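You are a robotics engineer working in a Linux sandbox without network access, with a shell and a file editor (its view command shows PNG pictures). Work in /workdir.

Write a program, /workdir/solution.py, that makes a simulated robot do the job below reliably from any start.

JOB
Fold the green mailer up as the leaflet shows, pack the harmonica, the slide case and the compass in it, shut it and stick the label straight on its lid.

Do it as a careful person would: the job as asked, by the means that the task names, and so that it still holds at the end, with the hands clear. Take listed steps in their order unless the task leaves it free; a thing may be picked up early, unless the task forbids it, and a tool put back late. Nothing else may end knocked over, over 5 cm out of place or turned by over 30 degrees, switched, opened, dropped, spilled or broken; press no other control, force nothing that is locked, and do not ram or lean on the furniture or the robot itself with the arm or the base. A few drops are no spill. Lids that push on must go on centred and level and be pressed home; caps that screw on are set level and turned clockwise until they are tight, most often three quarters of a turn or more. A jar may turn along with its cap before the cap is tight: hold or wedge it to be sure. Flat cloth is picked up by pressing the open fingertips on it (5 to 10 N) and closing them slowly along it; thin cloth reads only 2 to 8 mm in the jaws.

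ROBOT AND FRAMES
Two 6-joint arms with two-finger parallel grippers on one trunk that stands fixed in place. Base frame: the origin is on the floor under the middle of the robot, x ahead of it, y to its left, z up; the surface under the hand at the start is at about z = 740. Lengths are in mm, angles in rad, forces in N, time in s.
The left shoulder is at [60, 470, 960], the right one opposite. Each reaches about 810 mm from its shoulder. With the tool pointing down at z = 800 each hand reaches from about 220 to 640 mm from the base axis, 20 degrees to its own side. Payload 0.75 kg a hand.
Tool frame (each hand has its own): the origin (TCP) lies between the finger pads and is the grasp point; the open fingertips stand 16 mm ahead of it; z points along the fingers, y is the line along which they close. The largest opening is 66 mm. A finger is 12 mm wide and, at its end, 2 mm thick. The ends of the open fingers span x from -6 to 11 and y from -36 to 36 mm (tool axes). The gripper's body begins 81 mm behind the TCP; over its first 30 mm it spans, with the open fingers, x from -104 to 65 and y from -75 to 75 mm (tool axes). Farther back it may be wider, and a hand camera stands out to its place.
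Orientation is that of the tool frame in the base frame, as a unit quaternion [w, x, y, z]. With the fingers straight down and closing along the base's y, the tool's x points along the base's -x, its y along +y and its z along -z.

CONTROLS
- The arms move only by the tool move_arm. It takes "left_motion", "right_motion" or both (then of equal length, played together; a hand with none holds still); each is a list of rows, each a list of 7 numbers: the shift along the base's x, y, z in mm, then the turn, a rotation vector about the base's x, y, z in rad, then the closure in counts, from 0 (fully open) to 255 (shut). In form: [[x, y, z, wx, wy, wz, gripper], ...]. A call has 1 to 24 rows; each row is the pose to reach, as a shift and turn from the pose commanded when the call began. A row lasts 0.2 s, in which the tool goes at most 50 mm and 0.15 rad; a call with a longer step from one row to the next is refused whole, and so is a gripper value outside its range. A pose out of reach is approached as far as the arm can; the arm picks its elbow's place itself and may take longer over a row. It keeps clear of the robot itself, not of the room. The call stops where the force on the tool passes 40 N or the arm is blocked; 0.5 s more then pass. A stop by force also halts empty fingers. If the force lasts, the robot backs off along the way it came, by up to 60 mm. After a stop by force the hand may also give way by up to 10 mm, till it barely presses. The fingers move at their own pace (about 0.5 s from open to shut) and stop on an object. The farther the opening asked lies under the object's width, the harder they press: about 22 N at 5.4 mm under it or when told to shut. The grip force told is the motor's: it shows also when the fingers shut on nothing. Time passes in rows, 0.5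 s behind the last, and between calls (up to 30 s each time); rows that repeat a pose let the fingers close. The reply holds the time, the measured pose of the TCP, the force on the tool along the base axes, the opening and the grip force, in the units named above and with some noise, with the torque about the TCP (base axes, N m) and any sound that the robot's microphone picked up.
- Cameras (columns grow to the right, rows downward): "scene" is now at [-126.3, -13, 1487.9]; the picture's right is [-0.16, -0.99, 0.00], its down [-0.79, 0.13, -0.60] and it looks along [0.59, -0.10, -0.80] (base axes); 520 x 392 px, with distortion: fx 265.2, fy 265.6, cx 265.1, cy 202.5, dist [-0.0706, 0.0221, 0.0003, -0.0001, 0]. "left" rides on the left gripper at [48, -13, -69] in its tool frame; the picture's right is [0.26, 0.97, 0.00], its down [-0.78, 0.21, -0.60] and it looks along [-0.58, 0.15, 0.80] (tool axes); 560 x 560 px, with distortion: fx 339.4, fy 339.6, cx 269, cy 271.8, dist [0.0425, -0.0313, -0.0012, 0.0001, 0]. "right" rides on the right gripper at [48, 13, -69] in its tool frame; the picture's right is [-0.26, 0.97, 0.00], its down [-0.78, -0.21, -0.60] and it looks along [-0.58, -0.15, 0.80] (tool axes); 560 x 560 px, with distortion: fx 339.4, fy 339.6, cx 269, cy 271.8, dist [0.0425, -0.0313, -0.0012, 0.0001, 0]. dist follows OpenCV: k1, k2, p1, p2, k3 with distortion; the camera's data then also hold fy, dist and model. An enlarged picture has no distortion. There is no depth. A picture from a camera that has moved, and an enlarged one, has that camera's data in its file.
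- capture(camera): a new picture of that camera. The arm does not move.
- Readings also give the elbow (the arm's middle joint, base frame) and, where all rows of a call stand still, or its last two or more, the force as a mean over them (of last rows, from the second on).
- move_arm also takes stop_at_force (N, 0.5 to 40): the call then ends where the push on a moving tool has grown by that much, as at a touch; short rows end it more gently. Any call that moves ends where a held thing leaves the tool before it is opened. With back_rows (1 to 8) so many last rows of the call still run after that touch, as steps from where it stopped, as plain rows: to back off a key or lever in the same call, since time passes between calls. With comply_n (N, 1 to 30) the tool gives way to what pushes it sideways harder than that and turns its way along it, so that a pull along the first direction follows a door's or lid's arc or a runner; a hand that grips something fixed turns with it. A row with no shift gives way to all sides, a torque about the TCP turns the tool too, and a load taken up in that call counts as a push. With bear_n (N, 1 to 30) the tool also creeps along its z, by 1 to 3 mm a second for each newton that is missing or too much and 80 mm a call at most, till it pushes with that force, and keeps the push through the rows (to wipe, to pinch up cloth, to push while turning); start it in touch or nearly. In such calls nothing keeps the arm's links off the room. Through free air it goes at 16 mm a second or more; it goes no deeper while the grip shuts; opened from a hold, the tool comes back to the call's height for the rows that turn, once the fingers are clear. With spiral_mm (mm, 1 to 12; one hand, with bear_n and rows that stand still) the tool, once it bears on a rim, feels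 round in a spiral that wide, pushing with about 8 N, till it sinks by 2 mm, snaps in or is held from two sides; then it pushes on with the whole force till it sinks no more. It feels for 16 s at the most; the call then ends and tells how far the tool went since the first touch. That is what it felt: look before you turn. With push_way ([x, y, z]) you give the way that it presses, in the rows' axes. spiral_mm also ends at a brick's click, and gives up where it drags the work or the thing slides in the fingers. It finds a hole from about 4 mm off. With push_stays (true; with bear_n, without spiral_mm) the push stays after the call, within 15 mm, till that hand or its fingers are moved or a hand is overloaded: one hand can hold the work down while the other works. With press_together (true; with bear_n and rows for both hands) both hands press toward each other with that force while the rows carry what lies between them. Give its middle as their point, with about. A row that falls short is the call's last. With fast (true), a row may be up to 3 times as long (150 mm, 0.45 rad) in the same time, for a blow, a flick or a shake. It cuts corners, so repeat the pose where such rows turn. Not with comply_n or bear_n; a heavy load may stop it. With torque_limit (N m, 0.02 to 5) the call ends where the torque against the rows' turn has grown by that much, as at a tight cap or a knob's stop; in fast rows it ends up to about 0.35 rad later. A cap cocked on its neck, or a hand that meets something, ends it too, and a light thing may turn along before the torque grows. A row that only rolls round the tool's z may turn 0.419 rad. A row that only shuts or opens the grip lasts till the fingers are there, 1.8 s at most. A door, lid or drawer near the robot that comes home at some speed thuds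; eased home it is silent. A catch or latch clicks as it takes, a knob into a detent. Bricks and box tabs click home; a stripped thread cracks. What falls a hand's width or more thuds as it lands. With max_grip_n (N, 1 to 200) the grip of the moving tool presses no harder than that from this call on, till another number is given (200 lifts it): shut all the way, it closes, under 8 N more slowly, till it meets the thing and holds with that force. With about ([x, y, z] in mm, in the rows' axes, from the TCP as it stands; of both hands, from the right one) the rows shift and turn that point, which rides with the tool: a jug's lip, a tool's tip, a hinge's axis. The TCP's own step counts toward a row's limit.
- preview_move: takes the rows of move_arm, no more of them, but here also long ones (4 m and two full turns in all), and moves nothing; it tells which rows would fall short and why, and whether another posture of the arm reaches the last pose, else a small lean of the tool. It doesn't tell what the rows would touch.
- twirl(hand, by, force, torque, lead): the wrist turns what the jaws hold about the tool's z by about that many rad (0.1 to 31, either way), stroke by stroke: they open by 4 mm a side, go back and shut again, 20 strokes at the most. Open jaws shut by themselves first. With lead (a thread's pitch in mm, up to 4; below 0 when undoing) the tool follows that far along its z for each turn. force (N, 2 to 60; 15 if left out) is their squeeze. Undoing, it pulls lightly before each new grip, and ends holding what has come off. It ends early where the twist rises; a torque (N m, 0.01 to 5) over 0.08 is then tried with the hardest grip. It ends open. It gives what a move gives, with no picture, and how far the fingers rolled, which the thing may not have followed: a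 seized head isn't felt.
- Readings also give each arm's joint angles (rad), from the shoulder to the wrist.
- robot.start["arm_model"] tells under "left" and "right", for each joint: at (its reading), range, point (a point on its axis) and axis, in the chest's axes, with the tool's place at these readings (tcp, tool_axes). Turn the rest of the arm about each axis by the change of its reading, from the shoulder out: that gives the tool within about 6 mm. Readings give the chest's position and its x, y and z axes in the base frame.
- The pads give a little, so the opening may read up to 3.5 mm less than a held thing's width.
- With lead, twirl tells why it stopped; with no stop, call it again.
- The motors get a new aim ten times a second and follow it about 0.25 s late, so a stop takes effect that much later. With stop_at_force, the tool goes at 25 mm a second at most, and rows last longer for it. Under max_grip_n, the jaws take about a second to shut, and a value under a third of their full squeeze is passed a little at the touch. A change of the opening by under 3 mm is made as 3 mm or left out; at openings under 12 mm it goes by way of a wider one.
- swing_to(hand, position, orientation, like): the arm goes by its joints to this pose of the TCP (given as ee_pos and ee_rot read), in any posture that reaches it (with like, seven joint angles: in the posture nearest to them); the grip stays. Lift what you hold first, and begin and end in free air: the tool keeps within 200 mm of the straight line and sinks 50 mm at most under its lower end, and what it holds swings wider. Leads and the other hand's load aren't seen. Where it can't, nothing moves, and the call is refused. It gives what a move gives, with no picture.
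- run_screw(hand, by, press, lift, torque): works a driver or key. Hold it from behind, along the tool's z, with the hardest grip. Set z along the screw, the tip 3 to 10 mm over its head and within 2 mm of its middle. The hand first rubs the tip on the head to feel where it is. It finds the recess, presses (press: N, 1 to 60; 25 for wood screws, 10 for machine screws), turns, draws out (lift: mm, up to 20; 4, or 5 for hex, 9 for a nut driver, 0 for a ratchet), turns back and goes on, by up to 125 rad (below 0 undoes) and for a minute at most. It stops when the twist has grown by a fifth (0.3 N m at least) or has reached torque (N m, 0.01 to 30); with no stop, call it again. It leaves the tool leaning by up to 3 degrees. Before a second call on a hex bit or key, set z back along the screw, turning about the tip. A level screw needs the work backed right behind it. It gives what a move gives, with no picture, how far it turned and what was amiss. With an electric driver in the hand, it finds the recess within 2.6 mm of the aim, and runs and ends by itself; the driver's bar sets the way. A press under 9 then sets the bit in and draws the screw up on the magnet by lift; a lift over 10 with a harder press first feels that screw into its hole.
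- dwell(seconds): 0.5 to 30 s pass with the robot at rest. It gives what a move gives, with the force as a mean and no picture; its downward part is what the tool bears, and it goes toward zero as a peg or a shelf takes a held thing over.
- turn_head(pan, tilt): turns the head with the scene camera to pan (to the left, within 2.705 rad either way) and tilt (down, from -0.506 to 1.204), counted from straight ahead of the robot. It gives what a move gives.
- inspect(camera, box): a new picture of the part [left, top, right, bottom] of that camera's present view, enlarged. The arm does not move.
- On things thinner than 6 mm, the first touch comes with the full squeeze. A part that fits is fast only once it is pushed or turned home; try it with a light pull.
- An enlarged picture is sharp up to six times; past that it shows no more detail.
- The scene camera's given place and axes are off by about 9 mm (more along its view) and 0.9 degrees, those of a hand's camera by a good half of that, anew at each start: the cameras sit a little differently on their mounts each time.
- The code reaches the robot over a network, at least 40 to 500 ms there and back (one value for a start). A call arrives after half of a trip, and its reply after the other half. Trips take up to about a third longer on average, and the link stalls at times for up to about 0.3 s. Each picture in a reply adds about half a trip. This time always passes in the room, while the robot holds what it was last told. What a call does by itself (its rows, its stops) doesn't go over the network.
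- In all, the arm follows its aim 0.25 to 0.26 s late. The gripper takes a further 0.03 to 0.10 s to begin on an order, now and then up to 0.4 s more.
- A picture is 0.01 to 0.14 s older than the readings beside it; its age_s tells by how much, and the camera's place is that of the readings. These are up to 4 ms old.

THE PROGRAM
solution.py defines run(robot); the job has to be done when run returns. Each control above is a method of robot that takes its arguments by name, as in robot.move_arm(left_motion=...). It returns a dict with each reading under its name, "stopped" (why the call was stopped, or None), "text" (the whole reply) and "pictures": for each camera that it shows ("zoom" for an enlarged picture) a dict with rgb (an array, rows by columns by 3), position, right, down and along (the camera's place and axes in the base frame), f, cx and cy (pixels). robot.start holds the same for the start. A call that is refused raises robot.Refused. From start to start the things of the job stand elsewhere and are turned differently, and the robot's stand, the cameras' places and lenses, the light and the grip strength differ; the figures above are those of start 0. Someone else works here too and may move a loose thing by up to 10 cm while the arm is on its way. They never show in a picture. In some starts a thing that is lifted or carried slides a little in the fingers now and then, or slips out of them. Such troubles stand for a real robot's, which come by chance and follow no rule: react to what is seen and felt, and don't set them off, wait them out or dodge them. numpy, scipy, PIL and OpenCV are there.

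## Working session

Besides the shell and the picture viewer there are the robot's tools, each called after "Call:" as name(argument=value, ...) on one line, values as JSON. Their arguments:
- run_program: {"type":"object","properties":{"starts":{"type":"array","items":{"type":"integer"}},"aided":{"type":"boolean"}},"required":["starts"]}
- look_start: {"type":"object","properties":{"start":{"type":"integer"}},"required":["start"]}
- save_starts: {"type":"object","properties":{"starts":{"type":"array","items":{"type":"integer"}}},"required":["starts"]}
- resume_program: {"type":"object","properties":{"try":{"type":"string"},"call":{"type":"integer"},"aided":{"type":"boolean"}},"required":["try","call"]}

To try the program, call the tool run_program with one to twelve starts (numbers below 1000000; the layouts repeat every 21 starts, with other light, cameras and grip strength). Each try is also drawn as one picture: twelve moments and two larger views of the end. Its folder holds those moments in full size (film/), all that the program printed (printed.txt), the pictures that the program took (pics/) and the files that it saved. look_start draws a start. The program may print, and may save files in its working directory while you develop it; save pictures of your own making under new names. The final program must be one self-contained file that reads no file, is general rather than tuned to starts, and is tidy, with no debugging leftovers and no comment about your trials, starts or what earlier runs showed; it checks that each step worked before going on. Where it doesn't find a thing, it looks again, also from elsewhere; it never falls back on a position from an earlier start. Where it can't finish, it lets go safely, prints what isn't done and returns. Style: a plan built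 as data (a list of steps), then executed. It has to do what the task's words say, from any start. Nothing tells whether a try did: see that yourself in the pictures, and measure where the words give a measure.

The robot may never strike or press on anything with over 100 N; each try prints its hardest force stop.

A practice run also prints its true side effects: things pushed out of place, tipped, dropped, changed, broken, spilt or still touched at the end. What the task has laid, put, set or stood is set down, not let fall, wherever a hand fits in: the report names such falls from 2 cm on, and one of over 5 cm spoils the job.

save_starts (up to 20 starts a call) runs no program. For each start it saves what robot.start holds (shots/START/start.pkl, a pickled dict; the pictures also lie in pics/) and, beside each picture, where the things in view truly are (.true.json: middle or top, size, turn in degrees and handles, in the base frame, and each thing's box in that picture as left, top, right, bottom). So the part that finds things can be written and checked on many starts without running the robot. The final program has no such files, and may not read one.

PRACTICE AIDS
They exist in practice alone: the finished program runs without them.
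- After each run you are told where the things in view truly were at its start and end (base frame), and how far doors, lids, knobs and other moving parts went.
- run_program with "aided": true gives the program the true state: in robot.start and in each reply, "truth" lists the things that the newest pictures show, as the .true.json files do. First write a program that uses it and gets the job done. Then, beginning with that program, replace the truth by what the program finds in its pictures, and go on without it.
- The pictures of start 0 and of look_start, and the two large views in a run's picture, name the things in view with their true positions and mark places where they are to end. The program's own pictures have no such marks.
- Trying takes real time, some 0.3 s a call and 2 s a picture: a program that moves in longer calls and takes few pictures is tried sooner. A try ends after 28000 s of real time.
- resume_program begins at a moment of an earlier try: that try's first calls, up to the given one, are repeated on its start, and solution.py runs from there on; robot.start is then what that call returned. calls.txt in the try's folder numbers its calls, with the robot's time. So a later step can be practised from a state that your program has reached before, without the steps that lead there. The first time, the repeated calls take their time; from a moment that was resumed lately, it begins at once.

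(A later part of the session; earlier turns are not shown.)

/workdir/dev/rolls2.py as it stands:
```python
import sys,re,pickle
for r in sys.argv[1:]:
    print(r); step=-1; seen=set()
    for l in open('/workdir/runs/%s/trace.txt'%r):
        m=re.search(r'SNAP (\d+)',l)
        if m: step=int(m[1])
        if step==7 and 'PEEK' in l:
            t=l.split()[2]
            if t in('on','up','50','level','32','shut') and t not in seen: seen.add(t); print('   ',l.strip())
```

```bash
cd /workdir && python3 dev/rolls2.py $(cd runs; ls -d 098_start* 100_start* 101_start*) 2>/dev/null | sed -e 's/PEEK//; s/lfe=[0-9]* //; s/lbe=[0-9]* //' | cut -c1-130
```

```text
098_start0
    367  on ears F=87 B=92 x=395 y=-56 yaw=-90
    373  up rfe=90 ro=90 rt=10 ri=27 rbe=90 x=395 y=-56 yaw=-90
    375  50 rfe=90 ro=90 rt=37 ri=40 rbe=90 x=395 y=-56 yaw=-90
    377  level rfe=89 ro=90 rt=79 ri=40 rbe=89 x=395 y=-56 yaw=-90
    382  32 F=89 rfe=89 ro=90 rt=98 ri=54 rbe=89 x=395 y=-55 yaw=-90
    385  shut rfe=89 ro=90 rt=70 ri=109 rbe=89 x=394 y=-55 yaw=-90
098_start1
    312  on ears B=91 F=85 x=373 y=22 yaw=-90
    317  up ro=90 ri=24 rt=11 rfe=90 rbe=90 rw=-2 x=372 y=23 yaw=-91
    319  50 ro=90 ri=59 rt=22 rfe=90 rbe=90 rw=-2 x=372 y=24 yaw=-91
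    321  level ro=90 ri=102 rt=21 rfe=90 rbe=90 rw=-2 x=372 y=24 yaw=-91
    323  32 F=86 ro=89 ri=134 rt=17 rfe=89 rbe=89 x=372 y=24 yaw=-91
    329  shut ro=90 ri=122 rt=57 rfe=89 rbe=89 x=372 y=23 yaw=-91
098_start2
    342  on ears F=87 B=92 x=383 y=32 yaw=-90
    347  up ro=90 ri=19 rt=16 rbe=90 rfe=90 x=383 y=32 yaw=-91
    349  50 ro=90 ri=24 rt=51 rbe=90 rfe=90 x=383 y=32 yaw=-91
    351  level ro=89 ri=23 rt=97 rbe=89 rfe=89 x=383 y=32 yaw=-91
    353  32 ro=88 ri=55 rt=98 rbe=89 rfe=89 x=383 y=33 yaw=-91
    359  shut ro=89 ri=107 rt=72 rbe=89 rfe=89 x=383 y=34 yaw=-92
098_start4
    308  on ears B=91 F=87 x=406 y=16 yaw=-90
    314  up ro=90 rbe=90 ri=25 rfe=90 rt=11 x=406 y=16 yaw=-90
    316  50 ro=90 rbe=90 ri=31 rfe=90 rt=46 x=406 y=16 yaw=-90
    318  level ro=90 rbe=90 ri=30 rfe=89 rt=87 x=406 y=16 yaw=-90
    320  32 F=88 ro=88 rbe=89 ri=54 rfe=89 rt=98 x=406 y=19 yaw=-90
    323  shut ro=89 rbe=89 ri=105 rfe=89 rt=74 x=405 y=21 yaw=-91
098_start5
    350  on ears F=88 B=90 x=383 y=-54 yaw=-89
    356  up rfe=90 ro=90 ri=25 rbe=90 rt=12 x=383 y=-54 yaw=-89
    358  50 rfe=90 ro=90 ri=30 rbe=90 rt=45 x=383 y=-54 yaw=-89
    360  level rfe=90 ro=90 ri=29 rbe=90 rt=88 x=383 y=-54 yaw=-89
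    362  32 F=89 rfe=89 ro=88 ri=55 rbe=89 rt=97 x=383 y=-51 yaw=-90
    365  shut rfe=89 ro=90 ri=110 rbe=89 rt=69 x=382 y=-49 yaw=-90
098_start6
    287  on ears B=91 F=86 x=373 y=16 yaw=-84
    293  up rbe=90 ro=90 rt=23 ri=9 rfe=90 x=373 y=16 yaw=-84
    295  50 rbe=90 ro=90 rt=60 ri=12 rfe=90 x=373 y=16 yaw=-84
    297  level rbe=90 ro=90 rt=99 ri=14 rfe=90 x=373 y=16 yaw=-84
    299  32 rbe=89 ro=90 rt=99 ri=53 rfe=89 x=373 y=17 yaw=-84
    305  shut rbe=89 ro=89 rt=72 ri=107 rfe=89 x=372 y=18 yaw=-84
100_start1
    313  on ears B=92 F=86 x=386 y=18 yaw=-84
    319  up ro=85 ri=23 rt=10 rfe=88 rbe=89 rw=-4 x=387 y=31 yaw=-84
    321  50 ro=87 ri=55 rt=19 rfe=89 rbe=89 rw=-3 x=387 y=31 yaw=-84
    323  level ro=87 ri=115 rt=18 rfe=89 rbe=89 rw=-2 x=387 y=31 yaw=-84
    325  32 B=91 ro=90 ri=135 rt=20 rfe=89 rbe=90 x=387 y=31 yaw=-84
    328  shut ro=90 ri=122 rt=57 rfe=89 rbe=89 x=387 y=22 yaw=-84
100_start10
    338  on ears F=90 B=87 x=382 y=-11 yaw=-90
    344  up ro=90 rfe=90 ri=18 rt=14 rbe=90 x=382 y=-11 yaw=-90
    346  50 ro=90 rfe=90 ri=24 rt=48 rbe=90 x=382 y=-11 yaw=-90
    348  level ro=89 rfe=89 ri=45 rt=71 rbe=89 x=382 y=-11 yaw=-90
    350  32 F=91 ro=89 rfe=89 ri=80 rt=73 rbe=89 x=383 y=-10 yaw=-90
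    353  shut ro=90 rfe=89 ri=110 rt=69 rbe=89 x=383 y=-8 yaw=-91
100_start3
    437  on ears F=86 B=91 x=354 y=-51 yaw=-89
    443  up ri=22 rt=9 ro=90 rfe=90 rbe=90 x=354 y=-51 yaw=-89
    445  50 ri=34 rt=37 ro=90 rfe=90 rbe=90 x=354 y=-51 yaw=-89
    447  level ri=33 rt=80 ro=89 rfe=89 rbe=90 x=354 y=-51 yaw=-89
    449  32 ri=51 rt=99 ro=90 rfe=90 F=87 rbe=90 x=354 y=-50 yaw=-89
    452  shut ri=94 rt=76 ro=89 rfe=89 rbe=89 x=354 y=-50 yaw=-90
100_start7
    380  on ears F=88 B=92 x=392 y=-56 yaw=-89
    386  up rfe=88 ro=85 rt=10 rbe=89 ri=19 rw=-5 x=396 y=-42 yaw=-91
    388  50 rfe=89 ro=87 rt=20 rbe=89 ri=52 rw=-3 x=396 y=-42 yaw=-91
    390  level rfe=89 ro=88 rt=19 rbe=89 ri=111 rw=-2 x=396 y=-42 yaw=-91
    392  32 rfe=89 ro=90 rt=19 B=91 rbe=90 ri=136 x=396 y=-43 yaw=-90
    395  shut rfe=89 ro=90 rt=56 rbe=89 ri=122 x=394 y=-51 yaw=-90
100_start8
    327  on ears B=90 F=86 x=384 y=-42 yaw=-91
    333  up ri=23 rt=10 rbe=90 ro=90 rfe=90 x=384 y=-42 yaw=-91
    335  50 ri=30 rt=42 rbe=90 ro=90 rfe=90 x=384 y=-42 yaw=-91
    337  level ri=28 rt=85 rbe=90 ro=90 rfe=90 x=384 y=-42 yaw=-91
    339  32 ri=51 rt=99 rbe=90 ro=90 rfe=90 x=384 y=-41 yaw=-91
    345  shut ri=107 rt=72 rbe=89 ro=89 rfe=89 x=384 y=-39 yaw=-91
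100_start9
    309  on ears B=91 F=86 x=388 y=-42 yaw=-89
    315  up ri=12 rt=22 ro=90 rfe=90 rbe=90 x=388 y=-42 yaw=-89
    317  50 ri=17 rt=54 ro=90 rfe=90 rbe=90 x=388 y=-42 yaw=-89
    319  level ri=15 rt=97 ro=90 rfe=90 rbe=90 x=388 y=-42 yaw=-89
    321  32 ri=52 F=87 rt=98 ro=90 rfe=89 rbe=89 x=388 y=-40 yaw=-89
    327  shut ri=110 rt=69 ro=90 rfe=89 rbe=89 x=388 y=-37 yaw=-90
101_start1
    315  on ears B=90 F=91 x=388 y=17 yaw=-85
    321  up ro=90 ri=29 rt=12 rfe=90 rbe=90 x=388 y=17 yaw=-85
    323  50 ro=90 ri=34 rt=48 rfe=90 rbe=90 x=388 y=17 yaw=-85
    325  level ro=89 ri=50 rt=71 rfe=89 rbe=89 x=388 y=17 yaw=-85
    327  32 F=91 ro=88 ri=79 rt=75 rfe=89 rbe=89 x=388 y=17 yaw=-85
    333  shut ro=90 ri=110 rt=69 rfe=89 rbe=89 x=387 y=18 yaw=-85
101_start10
    332  on ears F=92 B=90 x=380 y=-10 yaw=-90
    338  up ro=90 rfe=89 ri=18 rt=16 rbe=90 x=380 y=-11 yaw=-90
    340  50 ro=90 rfe=89 ri=21 rt=49 rbe=90 x=380 y=-11 yaw=-90
    342  level ro=89 rfe=90 ri=20 rt=73 rbe=89 x=380 y=-11 yaw=-90
    344  32 F=91 ro=89 rfe=89 ri=54 rt=98 rbe=89 x=387 y=-7 yaw=-87
    347  shut ro=89 rfe=89 ri=108 rt=71 rbe=89 x=386 y=-8 yaw=-88
101_start12
    334  on ears B=89 F=92 x=385 y=12 yaw=-90
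    340  up ro=90 rbe=90 rfe=89 rt=22 ri=13 x=383 y=13 yaw=-90
    342  50 ro=90 rbe=90 rfe=89 rt=56 ri=16 x=383 y=13 yaw=-90
    344  level ro=88 rbe=89 rfe=90 rt=77 ri=15 x=385 y=14 yaw=-89
    391  32 F=91 ro=87 rbe=89 rfe=89 rt=60 ri=94 x=391 y=39 yaw=-85
    394  shut ro=90 rbe=89 rfe=89 rt=69 ri=110 x=391 y=40 yaw=-85
101_start13
    316  on ears F=92 B=90 x=375 yaw=-90
    322  up ri=24 rt=14 rfe=90 ro=90 rbe=90 x=374 yaw=-90
    324  50 ri=26 rt=49 rfe=90 ro=90 rbe=90 x=374 yaw=-90
    326  level ri=29 rt=91 rfe=89 ro=88 rbe=90 x=374 yaw=-90
    328  32 ri=55 rt=98 rfe=89 ro=88 rbe=90 x=374 y=2 yaw=-90
    331  shut ri=110 rt=69 rfe=89 ro=90 rbe=89 x=373 y=2 yaw=-91
101_start14
    362  on ears B=90 F=92 x=365 y=-63 yaw=-90
    368  up ri=24 rt=12 ro=90 rfe=90 rbe=90 x=364 y=-62 yaw=-91
    370  50 ri=29 rt=43 ro=90 rfe=90 rbe=90 x=364 y=-62 yaw=-91
    372  level ri=29 rt=90 ro=86 rfe=89 rbe=89 x=364 y=-62 yaw=-91
    374  32 ri=53 rt=98 ro=90 rfe=89 rbe=89 x=364 y=-62 yaw=-91
    380  shut ri=110 rt=69 ro=90 rfe=89 rbe=89 x=363 y=-61 yaw=-91
101_start15
    291  on ears B=90 F=91 x=392 y=14 yaw=-84
    297  up ro=90 rbe=90 rfe=89 rt=13 ri=28 x=392 y=14 yaw=-84
    299  50 ro=90 rbe=90 rfe=90 rt=48 ri=32 x=392 y=14 yaw=-84
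    301  level ro=89 rbe=90 rfe=89 rt=72 ri=55 x=393 y=14 yaw=-84
    303  32 ro=88 rbe=90 rfe=89 rt=75 ri=78 x=393 y=14 yaw=-84
    306  shut ro=90 rbe=89 rfe=89 rt=69 ri=110 x=393 y=15 yaw=-84
101_start3
    343  on ears F=92 B=89 x=358 y=-62 yaw=-90
    349  up ri=19 rt=16 ro=90 rfe=89 rbe=90 x=359 y=-62 yaw=-90
    351  50 ri=24 rt=44 ro=90 rfe=90 rbe=90 x=359 y=-62 yaw=-90
    353  level ri=23 rt=73 ro=86 rfe=90 rbe=89 x=360 y=-62 yaw=-90
    403  32 ri=88 rt=69 ro=88 rfe=89 F=91 rbe=89 x=366 y=-43 yaw=-86
    406  shut ri=110 rt=69 ro=90 rfe=89 rbe=89 x=364 y=-44 yaw=-87
101_start7
    354  on ears F=92 B=87 lo=3 x=395 y=-57 yaw=-90 tilt=3
    360  up rfe=90 ro=90 rt=20 rbe=90 ri=25 x=393 y=-56 yaw=-91
    362  50 rfe=90 ro=90 rt=48 rbe=90 ri=26 x=393 y=-54 yaw=-91
    364  level rfe=89 ro=89 rt=71 rbe=89 ri=47 x=393 y=-54 yaw=-91
    366  32 rfe=89 ro=88 rt=82 rbe=89 ri=71 x=393 y=-54 yaw=-91
    369  shut rfe=89 ro=90 rt=68 rbe=89 ri=111 x=391 y=-51 yaw=-90
```

```bash
cd /workdir && for r in 101_start1 101_start10 101_start12 101_start7 101_start3 101_start15; do echo $r; awk '/SNAP 7/{f=1} f&&/on ears/{print; exit} f' runs/$r/trace.txt | grep -v "inspect" | tail -9 | cut -c1-190; done
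```

```text
101_start1
307 639 lock_side:1632>stand_walls:1554  |l [-73   4  71] e[-0.6  0.  -4.7] f[-2 -3  1] w66/0 
308 LOOK 389,14,-85.3 d[ 0.9 -0.5 -0.3] F=84/84 B=79/81 lfe=91/86 lbe=94/93 rfe=89/? rbe=91/? ro=52/? rr=20/-1+-1 
309 641 lock_side:1632>stand_walls:1557  |l [-71  10  72] e[-0.5  0.4  0.5] f[-2 -4  4] w66/0 
310 644 lock_side:1632>stand_walls:1558  |l [-72  -3  62] e[-2.  -1.  -1.4] f[4 4 8] w66/0 
311 PEEK back B=92 lbe=93 F=84 lfe=86 x=388 y=17 yaw=-85
312 647 lock_side:1632>stand_walls:1559  |l [-74  -4  59] e[-2.4 -2.7 -2. ] f[ 1  0 11] w65/0 
313 649 lock_side:1632>stand_walls:1562  |l [-73   1  58] e[-0.1 -2.8 -1.2] f[ 0 -3 15] w55/0 
314 LOOK 389,14,-85.2 d[ 1.4 -0.9 -0.2] F=90/91 B=89/90 lfe=91/86 lbe=94/97 rfe=89/? rbe=91/? ro=52/? rr=20/-1+-1 
315 PEEK on ears B=90 lbe=98 F=91 lfe=86 x=388 y=17 yaw=-85
101_start10
324 606 lock_side:1632>stand_walls:1554  |l [-73   3  72] e[-1.1 -1.4 -4.3] f[-3 -4  0] w66/0 
325 LOOK 375,-9,-89.7 d[ 0.7 -0.2 -0.1] F=84/83 B=77/78 lfe=90/84 lbe=90/88 rfe=88/? rbe=89/? ro=50/? rr=17/-1+-1 
326 608 lock_side:1632>stand_walls:1557  |l [-71   9  71] e[-0.3 -0.5 -0.2] f[-2 -4  3] w66/0 
327 611 lock_side:1632>stand_walls:1558  |l [-72  -5  62] e[-1.1 -2.6 -2.2] f[3 4 0] w66/0 
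328 PEEK back F=83 B=92 lfe=84 lbe=89 x=381 y=-11 yaw=-90
329 613 lock_side:1632>stand_walls:1559  |l [-73  -6  58] e[-1.6 -4.5 -2.7] f[ 0 -2  9] w66/0 
330 615 lock_side:1632>stand_walls:1562  |l [-72  -1  57] e[ 0.6 -5.5 -1.4] f[-5 -8 21] w56/2 
331 LOOK 375,-9,-89.6 d[ 0.9 -1.1 -0. ] F=92/92 B=89/90 lfe=90/83 lbe=90/92 rfe=88/? rbe=89/? ro=50/? rr=17/-1+-1 
332 PEEK on ears F=92 B=90 lfe=83 lbe=93 x=380 y=-10 yaw=-90
101_start12
326 PEEK back B=92 F=84 lbe=93 lfe=86 lw=-2 x=386 y=12 yaw=-90
327 609 lock_side:1632>stand_walls:1559  |l [-73  -4  61] e[-1.8 -2.7 -0.2] f[-3 -2 13] w65/0 
328 611 lock_side:1632>stand_walls:1562  |l [-73   0  60] e[ 0.3 -3.7  0.7] f[-4 -7 18] w56/0 
329 LOOK 388,8,-90.1 d[ 0.8 -1.3  0.6] F=92/92 B=90/91 lfe=89/84 lbe=92/98 rfe=90/? rbe=91/? ro=50/? rr=19/-1+-1 
330 612 lock_side:1632>stand_walls:1562  |l [-74   2  59] e[-0.5 -2.6  0.9] f[ 4  4 12] w55/0 
331 LOOK 388,8,-89.9 d[ 0.9 -0.7  0.7] F=92/92 B=90/91 lfe=89/84 lbe=92/94 rfe=90/? rbe=91/? ro=50/? rr=19/-1+-1 
332 614 lock_side:1632>stand_walls:1562  |l [-74   2  60] e[-0.3 -2.3  1.6] f[ 4  4 14] w56/0 
333 LOOK 388,9,-89.7 d[ 1.2 -0.4  0.9] TILT1 F=92/92 B=88/89 lfe=89/84 lbe=92/92 rfe=90/? rbe=91/? ro=50/? rr=19/-1+-1 
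334 PEEK on ears B=89 F=92 lbe=92 lfe=84 x=385 y=12 yaw=-90
101_start7
346 PEEK back F=84 B=92 lfe=84 lbe=87 x=396 y=-57 yaw=-90
347 617 lock_side:1632>stand_walls:1559  |l [-74  -4  61] e[-2.7 -2.1 -0.4] f[-2 -2 14] w66/0 
348 619 lock_side:1632>stand_walls:1562  |l [-72   2  60] e[ 0.7 -2.1  0.8] f[ 0 -2 16] w56/0 
349 LOOK 400,-58,-90.4 d[ 1.5 -1.  -0.3] F=91/91 B=90/90 lfe=92/86 lbe=92/94 rfe=88/? rbe=91/? ro=51/? rr=17/-1+-1 
350 621 lock_side:1632>stand_walls:1562  |l [-74   3  60] e[-1.  -1.1  1.3] f[ 4  7 14] w56/0 
351 LOOK 402,-57,-89.4 d[3.3 0.7 0.7] TILT2 F=92/92 B=89/90 lfe=92/85 lbe=92/92 rfe=88/? rbe=91/? ro=51/? rr=17/-1+-1 
352 622 lock_side:1632>stand_walls:1562  |l [-75   3  60] e[-1.8 -1.   2.1] f[3 4 8] w56/0 
353 LOOK 403,-56,-88.6 d[4.4 1.6 1.5] TILT3 F=92/92 B=86/87 lfe=92/84 lbe=92/89 lo=0/3 rfe=88/? rbe=91/? ro=51/? rr=17/-1+-1 
354 PEEK on ears F=92 B=87 lfe=84 lo=3 lbe=89 x=395 y=-57 yaw=-90 tilt=3
101_start3
335 728 lock_side:1632>stand_walls:1554  |l [-73   3  70] e[-0.8 -1.6 -5.8] f[-3 -3  0] w66/0 
336 LOOK 368,-62,-90.3 d[ 0.2 -0.1  0.4] F=85/84 B=79/80 lfe=92/87 lbe=90/89 rfe=87/? rbe=90/? ro=50/? rr=19/-1+-1 
337 730 lock_side:1632>stand_walls:1557  |l [-72  10  70] e[-1.1  0.1 -1.5] f[-4 -5  2] w66/0 
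338 733 lock_side:1632>stand_walls:1558  |l [-72  -3  63] e[-1.8 -0.9 -1.1] f[5 6 0] w66/0 
339 PEEK back F=84 lfe=87 B=92 lbe=91 x=359 y=-62 yaw=-90
340 736 lock_side:1632>stand_walls:1559  |l [-74  -4  60] e[-2.  -2.3 -1.5] f[-2 -2 12] w65/0 
341 739 lock_side:1632>stand_walls:1562  |l [-73   1  59] e[ 0.2 -3.2 -0.1] f[-5 -5 17] w57/0 
342 LOOK 367,-61,-89.8 d[ 1.4 -0.7 -0.2] F=92/92 B=89/89 lfe=92/87 lbe=90/96 rfe=87/? rbe=90/? ro=50/? rr=19/-1+-1 
343 PEEK on ears F=92 lfe=87 B=89 lbe=96 x=358 y=-62 yaw=-90
101_start15
283 542 lock_side:1632>stand_walls:1554  |l [-74   3  69] e[-2.2 -1.1 -7. ] f[-2 -3 -1] w66/0 
284 LOOK 397,13,-84.7 d[ 0.8 -1.5  0.5] F=84/84 B=79/80 lfe=88/86 lbe=92/91 rfe=88/? rbe=91/? ro=50/? rr=20/-1+-1 
285 544 lock_side:1632>stand_walls:1557  |l [-70  10  72] e[ 0.2 -0.  -0.1] f[-3 -4  4] w66/0 
286 547 lock_side:1632>stand_walls:1558  |l [-71  -2  64] e[-0.7 -0.  -0.2] f[3 5 8] w66/0 
287 PEEK back B=92 F=84 lbe=92 lw=-2 lfe=86 x=394 y=14 yaw=-85
288 549 lock_side:1632>stand_walls:1559  |l [-73  -3  60] e[-1.1 -1.6 -0.7] f[ 3  3 12] w66/0 
289 551 lock_side:1632>stand_walls:1562  |l [-73   2  59] e[ 0.  -2.6  0.4] f[-2 -4 16] w56/0 
290 LOOK 396,13,-84.6 d[ 2.2 -1.5 -0.4] F=91/91 B=89/90 lfe=88/83 lbe=92/93 rfe=88/? rbe=91/? ro=50/? rr=20/-1+-1 
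291 PEEK on ears B=90 F=91 lbe=94 lfe=83 x=392 y=14 yaw=-84
```

```bash
cd /workdir && cat src/30_vision.py; cat src/80_lid.py
```

```text
# ---------------------------------------------------------------- pictures

def camera_axes(view):
    u, _, v = np.linalg.svd(np.c_[view["right"], view["down"], view["along"]])
    return u @ v


def placed(view, position, axes):
    return {**view, "position": position, "right": axes[:, 0], "down": axes[:, 1], "along": axes[:, 2]}


def nudged(view, change):
    """The view with its camera turned by change[:3] and shifted by change[3:]."""
    return placed(view, view["position"] + change[3:], spin(change[:3]) @ camera_axes(view))


def project(view, points):
    ray = (np.asarray(points, float) - view["position"]) @ camera_axes(view)
    x, y = ray[..., 0] / ray[..., 2], ray[..., 1] / ray[..., 2]
    if view.get("dist") is not None:
        k1, k2, p1, p2, k3 = view["dist"]
        r = x * x + y * y
        gain = 1 + k1 * r + k2 * r ** 2 + k3 * r ** 3
        x, y = (x * gain + 2 * p1 * x * y + p2 * (r + 2 * x * x),
                y * gain + p1 * (r + 2 * y * y) + 2 * p2 * x * y)
    return np.stack([view["f"] * x + view["cx"], view.get("fy", view["f"]) * y + view["cy"]], -1)


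def blur(image, sigma):
    return cv2.GaussianBlur(np.asarray(image, np.float32), (0, 0), sigma)


def blobs(mask, size):
    """The parts of a mask that are at least size pixels thick."""
    return cv2.morphologyEx(mask.astype(np.uint8), cv2.MORPH_OPEN, np.ones((size, size)))


def green_and_hidden(view):
    """How much each pixel is green card (0 to 1), and where an arm hides the card."""
    rgb = blur(view["rgb"], .6)
    light = rgb.mean(-1)
    green = rgb[..., 1] - (rgb[..., 0] + rgb[..., 2]) / 2
    tint = blur(green, 1) / (blur(light, 1) + 8)
    plain = tint < .2
    bright = plain & (light > np.percentile(light[plain], 55))
    table_tint, table_light = np.median(tint[bright]), np.median(light[bright])
    dark = plain & (light < table_light * np.where(tint < table_tint - .025, .85, .66))
    hidden = cv2.dilate(blobs(dark, 7), np.ones((7, 7)))
    level = np.clip((green / (light + 8) - table_tint - .07) / .18, 0, 1)
    return level * (rgb[..., 0] < rgb[..., 1]), hidden > 0


def green_backdrop(view):
    """Points behind the work that look green in a view, as the leaflet's drawings do."""
    points = lattice([660], range(-400, 400, 3), range(745, 1100, 3))
    return points[map_coordinates(green_and_hidden(view)[0], project(view, points).T[::-1], order=1) > .15]


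# ---------------------------------------------------------------- following the mailer

POSE = ("x", "y", "yaw")


class Tracker:
    """Fits a drawing of the mailer to one picture, but for the backdrop and the room between the
    covered points. A state is a dict of x, y, yaw and the folds."""

    def __init__(self, view, backdrop, covered=()):
        self.view = view
        self.green, hidden = green_and_hidden(view)
        self.weight = np.float32(~hidden)
        for x, y in np.int32(project(view, backdrop)).tolist():
            cv2.circle(self.weight, (x, y), int(view["f"] / 250), 0, -1)
        if len(covered):
            cv2.fillConvexPoly(self.weight, cv2.convexHull(np.int32(project(view, covered))), 0)

    def frames(self, state):
        rot, origin = frame((state["x"], state["y"], np.radians(state["yaw"])))
        return {name: (rot @ r, rot @ t + origin) for name, (r, t) in fold_frames(state).items()}

    def cuts_in_view(self, state):
        """For each panel, the pieces of cut edge that face the camera and that no panel hides."""
        frames, eye = self.frames(state), self.view["position"]
        middles = np.vstack([at_height(CUTS[n][:, :2].mean(1), CARD / 2) @ r.T + t for n, (r, t) in frames.items()])
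        normals = np.vstack([at_height(CUTS[n][:, 2], 0) @ r.T for n, (r, _) in frames.items()])
        seen = ((eye - middles) * normals).sum(1) > 0
        for name, (rot, shift) in frames.items():
            points, ways = (middles - shift) @ rot, (eye - middles) @ rot
            share = (CARD / 2 - points[:, 2]) / (ways[:, 2] + 1e-9)
            seen &= ~((share > .002) & within(PANELS[name].outline, points + share[:, None] * ways))
        stops = np.cumsum([len(CUTS[name]) for name in frames])[:-1]
        return {name: CUTS[name][mask] for name, mask in zip(frames, np.split(seen, stops))}

    def draw(self, state, cuts):
        """The mailer's green faces as 1, with the table and the brown cut edges as 0."""
        faces, edges = [], []
        for name, (rot, shift) in self.frames(state).items():
            outline, ends = PANELS[name].outline, cuts[name][:, :2]
            faces.append(np.vstack([at_height(outline, 0), at_height(outline, CARD)]) @ rot.T + shift)
            edges.append(np.hstack([at_height(ends, .5), at_height(ends[:, ::-1], CARD - .5)]) @ rot.T + shift)
        image = np.zeros(self.green.shape, np.uint8)
        pixels = np.int32(project(self.view, np.vstack(faces)) * 16)
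        for corners in np.split(pixels, np.cumsum([len(f) for f in faces])[:-1]):
            cv2.fillConvexPoly(image, cv2.convexHull(corners), 1, shift=4)
        cv2.fillPoly(image, np.int32(project(self.view, np.vstack(edges)) * 16), 0, shift=4)
        return image

    def difference(self, state, cuts, sigma):
        step = max(1, int(sigma))
        image = (self.draw(state, cuts) - self.green) * self.weight
        return blur(cv2.resize(image, None, fx=1 / step, fy=1 / step, interpolation=cv2.INTER_AREA),
                    sigma / step).ravel() * step

    def cost(self, state, sigma=2):
        return float((self.difference(state, self.cuts_in_view(state), sigma) ** 2).sum())

    def scan(self, state, names):
        """The state with the best angles of these folds, sought coarsely together and then finely one by one."""
        for group, step in [(names, 10), *[([name], 3) for name in names]]:
            choices = product(*[range(0, 190 if "roll" in name else 125, step) for name in group])
            state = min(({**state, **dict(zip(group, angles))} for angles in choices), key=self.cost)
        return state

    def jump(self, state):
        """The state shifted and turned to where it covers most of the picture's green."""
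        small = dict(dsize=None, fx=.25, fy=.25, interpolation=cv2.INTER_AREA)
        pad = 40
        score = np.pad(cv2.resize((2 * self.green - 1) * self.weight, **small), pad)
        here = np.array([state["x"], state["y"], TABLE])
        pixels_per_mm = (project(self.view, here + np.eye(3)[:2]) - project(self.view, here)).T
        best = []
        for turn in range(-42, 43, 6):
            turned = {**state, "yaw": state["yaw"] + turn}
            shape = cv2.resize(np.float32(self.draw(turned, self.cuts_in_view(turned))), **small)
            _, peak, _, at = cv2.minMaxLoc(cv2.matchTemplate(score, shape, cv2.TM_CCORR))
            dx, dy = np.linalg.solve(pixels_per_mm, (np.array(at) - pad) * 4.0)
            best.append((peak, {**turned, "x": state["x"] + dx, "y": state["y"] + dy}))
        return max(best, key=lambda b: b[0])[1]

    def refine(self, state, spread, sigmas=(8, 8, 4, 4, 2, 2)):
        """Gauss-Newton on the values named in spread, each held to its start by that spread."""
        names, start = list(spread), dict(state)
        pull = np.array([1 / spread[n] for n in names])
        for sigma in sigmas:
            cuts = self.cuts_in_view(state)
            error = self.difference(state, cuts, sigma)
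            columns = []
            for name in names:
                d = (1 + sigma / 4) * (.4 if name == "yaw" else .8 if name in POSE else 1.5)
                low, high = (self.difference({**state, name: state[name] + e}, cuts, sigma) for e in (-d, d))
                columns.append((high - low) / (2 * d))
            slope, moved = np.array(columns), np.array([state[n] - start[n] for n in names])
            change = np.linalg.solve(slope @ slope.T / 4 + np.diag(pull ** 2), -slope @ error / 4 - pull ** 2 * moved)
            state = {**state, **{n: state[n] + c for n, c in zip(names, change)}}
        return state

    def misfit(self, state):
        """The area in which drawing and picture plainly differ, as a share of the green."""
        wrong = blobs(abs(self.draw(state, self.cuts_in_view(state)) - self.green) * self.weight > .7, 5)
        return wrong.sum() / max(1, self.green.sum())


# ---------------------------------------------------------------- steps: the tuck flap and the lid

UPRIGHT = {"back": 90}


def round_flap(angle, width, down=0):
    """The jaws round the tuck flap of the upright lid."""
    rot, shift = fold_frames({**UPRIGHT, "flap": angle})["flap"]
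    return Aim(rot @ [0, 239.5, CARD / 2] + shift, rot @ rot_x(-90) @ leaning(0, 28, 0), width, -down * UP)


def over_corner(lid, flap, down, back=22, gap=0, tilt=None, width=None):
    """One fingertip on the lid, back mm from the flap's crease. Unless the hand's tilt and
    opening are given, the other one is on the flap and holds it at its angle."""
    folds = {**UPRIGHT, "lid": lid, "flap": flap}
    on_lid = on_panel(folds, "lid", 0, 224.5 - back, -CARD / 2 - gap)
    if tilt is None:
        span = on_lid - on_panel(folds, "flap", 0, 224.5 + 34, -CARD / 2)
        tilt, width = np.degrees(np.arctan2(span[2], span[1])), np.linalg.norm(span)
    return by_finger(on_lid, rot_x(tilt) @ ALONG, width, rot_x(tilt) @ DEEP, -down * UP)


def onto_corner(lid):
    return [over_corner(lid + more, 60, down, back, gap, lid, width) for more, down, back, gap, width in (
        (0, 0, -45, 11, 46), (2, 2, -20, 11, 46), (5, 5, 0, 11, 50), (10, 8, 20, 4, 44))]


def tucking(lid):
    return over_corner(lid, 118, np.interp(lid, (13, 50), (9, 5)))


CLOSING = [over_corner(71, 105, 4, tilt=35, width=55), over_corner(74, 100, 4, tilt=10, width=OPEN),
           over_corner(90, 90, 4, tilt=10, width=OPEN), over_corner(90, 90, 12, tilt=10, width=OPEN)]


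def lid_work():
    return [(RIGHT, [round_flap(0, 40).backed(80), *[round_flap(a, 0) for a in (0, 50, 102)]]),
            (RIGHT, [onto_corner(0)[0].backed(35), *map(tucking, (13, 36, 68)), *CLOSING[:3]])]


def fold_flap(job):
    make_room(job, *lid_work())
    job.hover({RIGHT: round_flap(0, 40).backed(80)})
    job.move(RIGHT, round_flap(0, 40).backed(62), round_flap(0, 40), step=15)
    job.rig.settle(RIGHT)
    job.move(RIGHT, round_flap(0, 0), hold=4, max_grip_n=22)
    demand(1 < job.rig.arms[RIGHT].width < 7, "the flap is not between the fingers")
    job.move(RIGHT, *[round_flap(a, 0, 6) for a in np.linspace(0, 102, 10)], step=6, turn=.06)
    job.rig.wait(16)
    job.move(RIGHT, *[round_flap(a, 0, 4) for a in np.linspace(102, 70, 5)], round_flap(68, 0), step=6, turn=.08)
    job.move(RIGHT, round_flap(68, 24), hold=1, max_grip_n=200)
    job.move(RIGHT, round_flap(68, 24).backed(70), step=20)
    job.state["flap"] = 58
    job.park()
    job.look("flap", lid=2)
    demand(job.state["flap"] > 40, "the flap springs back too far")


def tuck_flap(job, lid):
    """Grip lid and flap over their corner, which holds the flap in, and bring both down into the mailer."""
    above, *way = onto_corner(lid)
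    job.hover({RIGHT: above.backed(35)})
    job.move(RIGHT, above.backed(20), above, step=15)
    job.rig.settle(RIGHT)
    job.move(RIGHT, *way, step=6); peek(job, 'down')
    demand(job.rig.arms[RIGHT].miss() < 10, "the fingers do not get over the lid's corner")
    job.move(RIGHT, tucking(lid + 13), step=3); peek(job, 'grip')
    job.move(RIGHT, *map(tucking, np.linspace(lid + 13, 68, 8)), step=6, turn=.06); peek(job, '68')
    job.move(RIGHT, CLOSING[0], step=4)


def shut_lid(job):
    make_room(job, *lid_work())
    if job.state["lid"] < 62:
        tuck_flap(job, min(job.state["lid"], 46))
    else:
        job.hover({RIGHT: CLOSING[1].shifted(50 * UP)})
    job.move(RIGHT, *CLOSING[1:], step=4); peek(job, 'shut')
    job.rig.wait(15)
    job.move(RIGHT, job.here(RIGHT).pushing((0, 0, 0)).shifted(70 * UP), step=10)
    job.state.update(lid=90, flap=90)
    job.park()
    job.look("lid")
    demand(job.state["lid"] > 85, "the lid does not stay shut")
    job.covered = lattice((-33, 33), (-44, 44), (LID_TOP,))
```

```bash
cd /workdir && for r in 101_start12 101_start3 101_start14; do echo $r; awk '/on ears/{f=1} f{print; n++} n>16{exit}' runs/$r/trace.txt | grep -v "inspect" | cut -c1-200; done; grep -n "reach" runs/101_start10/trace.txt | cut -c1-250; grep "END 1[45]" runs/101_start1[034]/trace.txt | cut -c1-120
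```

```text
101_start12
334 PEEK on ears B=89 F=92 lbe=92 lfe=84 x=385 y=12 yaw=-90
339 624 lock_side:1641  |r [117  -2  74] e[-3.4 -1.2 -0.1] f[ 8 -2  1] w65/0 
340 PEEK up ro=90 rbe=90 lbe=89 rfe=89 lfe=83 rt=22 ri=13 x=383 y=13 yaw=-90
341 625 lock_side:1642  |r [105  -2  60] e[-1.3 -1.3 -2.2] f[ 4 -1  5] w65/0 
342 PEEK 50 ro=90 rbe=90 lbe=89 rfe=89 lfe=83 rt=56 ri=16 x=383 y=13 yaw=-90
343 627 lock_side:1643  |r [99  0 54] e[0.8 1.5 6.5] f[ 13 -10  19] w56/0 
344 PEEK level ro=88 rbe=89 lbe=90 rfe=90 lfe=83 rt=77 ri=15 x=385 y=14 yaw=-89
345 630 lock_side:1645>pinch_side:1611  |r [81 17 58] e[-3.7 20.4 43.2] f[-6  5  4] w44/1 stopped in row 10 (right hand): the force on the tool passed its limit at 40 N (the readings are from after th
348 633 let_go:1963  |l [-78   2  60] e[-1.  -0.2 -0.2] f[ 4  6 -2] w56/0 
349 635 let_go:1964  |l [-143   -8  123] e[-1.7 -2.7 -3.2] f[ 2  5 -5] w56/0 
350 636 let_go:1963  |r [81 17 60] e[-0.5  0.1  2.5] f[ 0 -1 -1] w32/0 
351 638 let_go:1964  |r [ 99   0 163] e[-0.2  0.4 -0.1] f[ 0 -1 -3] w32/0 
359 LOOK 400,32,-85.0 d[ 9.6 -2.   2.6] F=92/? B=88/? lfe=89/76 lbe=92/84 rfe=90/? rbe=91/? ro=58/? rr=46/43+6 
101_start3
343 PEEK on ears F=92 lfe=87 B=89 lbe=96 x=358 y=-62 yaw=-90
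348 752 lock_side:1641  |r [117  -2  76] e[-3.5 -1.6  1.2] f[ 7 -4  1] w65/0 
349 PEEK up ri=19 rt=16 ro=90 rfe=89 lfe=87 rbe=90 lbe=96 x=359 y=-62 yaw=-90
350 754 lock_side:1642  |r [104  -2  63] e[-2.3 -1.6  0.6] f[ 4 -3  7] w66/0 
351 PEEK 50 ri=24 rt=44 ro=90 rfe=90 lfe=87 rbe=90 lbe=96 x=359 y=-62 yaw=-90
352 757 lock_side:1643  |r [100  -1  54] e[1.2 0.5 5.9] f[ 12 -13  19] w56/0 
353 PEEK level ri=23 rt=73 ro=86 rfe=90 lfe=87 rbe=89 lbe=97 x=360 y=-62 yaw=-90
354 759 lock_side:1645>pinch_side:1611  |r [87 10 56] e[ 2.4 13.4 41.6] f[-3  3  4] w47/0 stopped in row 7 (right hand): the force on the tool passed its limit at 40 N (the readings are from after the
357 763 let_go:1963  |l [-73   6  59] e[-0.1  0.2  0.1] f[ 0 -1  1] w57/0 
358 766 let_go:1964  |l [-139   -2  123] e[-1.  -0.1 -2.2] f[ 3  4 -4] w57/0 
359 767 let_go:1963  |r [86 11 58] e[-1.2  0.4  2.5] f[ 3 -3 -1] w32/0 
360 770 let_go:1964  |r [107  -6 158] e[-0.3  0.1 -2.5] f[ 1 -1 -4] w32/0 
368 LOOK 378,-49,-86.7 d[ 8.5 -0.6  1.9] F=92/? B=89/? lfe=92/? lbe=90/? rfe=87/86 rbe=90/89 ro=50/51 rr=57/39+11 
101_start14
362 PEEK on ears lbe=95 B=90 F=92 lfe=86 x=365 y=-63 yaw=-90
367 730 lock_side:1641  |r [117  -1  75] e[-3.4  0.   0.5] f[ 7 -4  2] w65/0 
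368 PEEK up ri=24 rt=12 lbe=92 ro=90 rfe=90 rbe=90 lfe=85 x=364 y=-62 yaw=-91
369 732 lock_side:1642  |r [105  -1  62] e[-1.2 -0.8 -0.5] f[ 4 -4  6] w66/0 
370 PEEK 50 ri=29 rt=43 lbe=91 ro=90 rfe=90 rbe=90 lfe=85 x=364 y=-62 yaw=-91
371 735 lock_side:1643  |r [102  -1  45] e[ 3.4 -0.2 -2.6] f[ 5 -4  6] w56/0 
372 PEEK level ri=29 rt=90 lbe=91 ro=86 rfe=89 rbe=89 lfe=85 x=364 y=-62 yaw=-91
373 739 lock_side:1645>pinch_side:1611  |r [83 -2 17] e[-2.   1.6  2.6] f[ 4 -4  4] w32/0 
374 PEEK 32 ri=53 rt=98 lbe=90 ro=90 rfe=89 rbe=89 lfe=85 x=364 y=-62 yaw=-91
375 742 lock_side:1645>pinch_side:1613  |r [86 -2 17] e[-1.6  1.7  1.6] f[-1  0  1] w23/20 stopped in row 2 (right hand): the held thing left the tool
378 745 lock_side:1645>pinch_side:1613  |l [-74   0  58] e[-1.7 -4.5 -0.6] f[ 2  1 13] w55/0 |r [87 -1 17] e[-1.1  1.9  1.6] f[-5  4 -2] w21/16 
379 747 lock_side:1645>pinch_side:1614  |r [93 -2 18] e[-1.4  0.6  1.5] f[-5  3 -2] w9/24 
468:593 1025 fold_flap:1806  |r [  1  42 177] e[ 1.2  0.5 11. ] f[-3  1  3] w2/21 right hand out of reach, approached as far as the arm can: row 18 (row 18: the arm can't take that pose from this posture; short by 4.0 mm and 0.017 rad)
469:596 1027 fold_flap:1806  |l [-537 -102  260] e[-1.8 -2.7 -0.7] f[ 0  0 -1] w0/26 |r [  1  44 180] e[ 0.7  2.5 14.1] f[0 0 0] w2/22 right hand out of reach, approached as far as the arm can: row 1 (row 1: the arm can't take that pose from this pos
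480:611 1049 fold_flap:1806  |r [  1  43 178] e[ 1.5  1.3 11.9] f[-4  2  3] w2/21 right hand out of reach, approached as far as the arm can: row 18 (row 18: the arm can't take that pose from this posture; short by 3.0 mm and 0.017 rad)
481:614 1052 fold_flap:1806  |l [-534 -113  264] e[1.1 3.  3.3] f[-1 -1  0] w0/26 |r [  1  45 181] e[ 1.1  3.2 14.3] f[0 0 0] w2/21 right hand out of reach, approached as far as the arm can: row 1 (row 1: the arm can't take that pose from this postur
runs/101_start10/trace.txt:583 END 14 pack the compass True 396,-102,-88.3 d[ 2.3  0.1 -0.7] F=90/90 B=90/? lfe=90/? lbe
runs/101_start10/trace.txt:650 END 15 fold the tuck flap True 409,-118,-93.1 d[ 0.7 -0.7 -0.5] F=90/? B=90/? T=58/59 lfe
runs/101_start13/trace.txt:585 END 14 pack the compass True 396,-107,-90.1 d[ 1.2 -0.6 -0. ] F=90/90 B=90/? lfe=90/? lbe
runs/101_start13/trace.txt:605 END 15 fold the tuck flap True 399,-106,-91.2 d[ 1.  -0.7 -0.1] F=90/? B=90/? T=57/58 lfe
runs/101_start14/trace.txt:685 END 14 pack the compass True 407,-115,-90.2 d[ 2.4 -0.5 -0.1] F=90/90 B=90/? lfe=90/? lbe
runs/101_start14/trace.txt:706 END 15 fold the tuck flap True 409,-116,-90.5 d[ 2.2 -0.6 -0.5] F=90/? B=90/? T=57/58 lfe
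```

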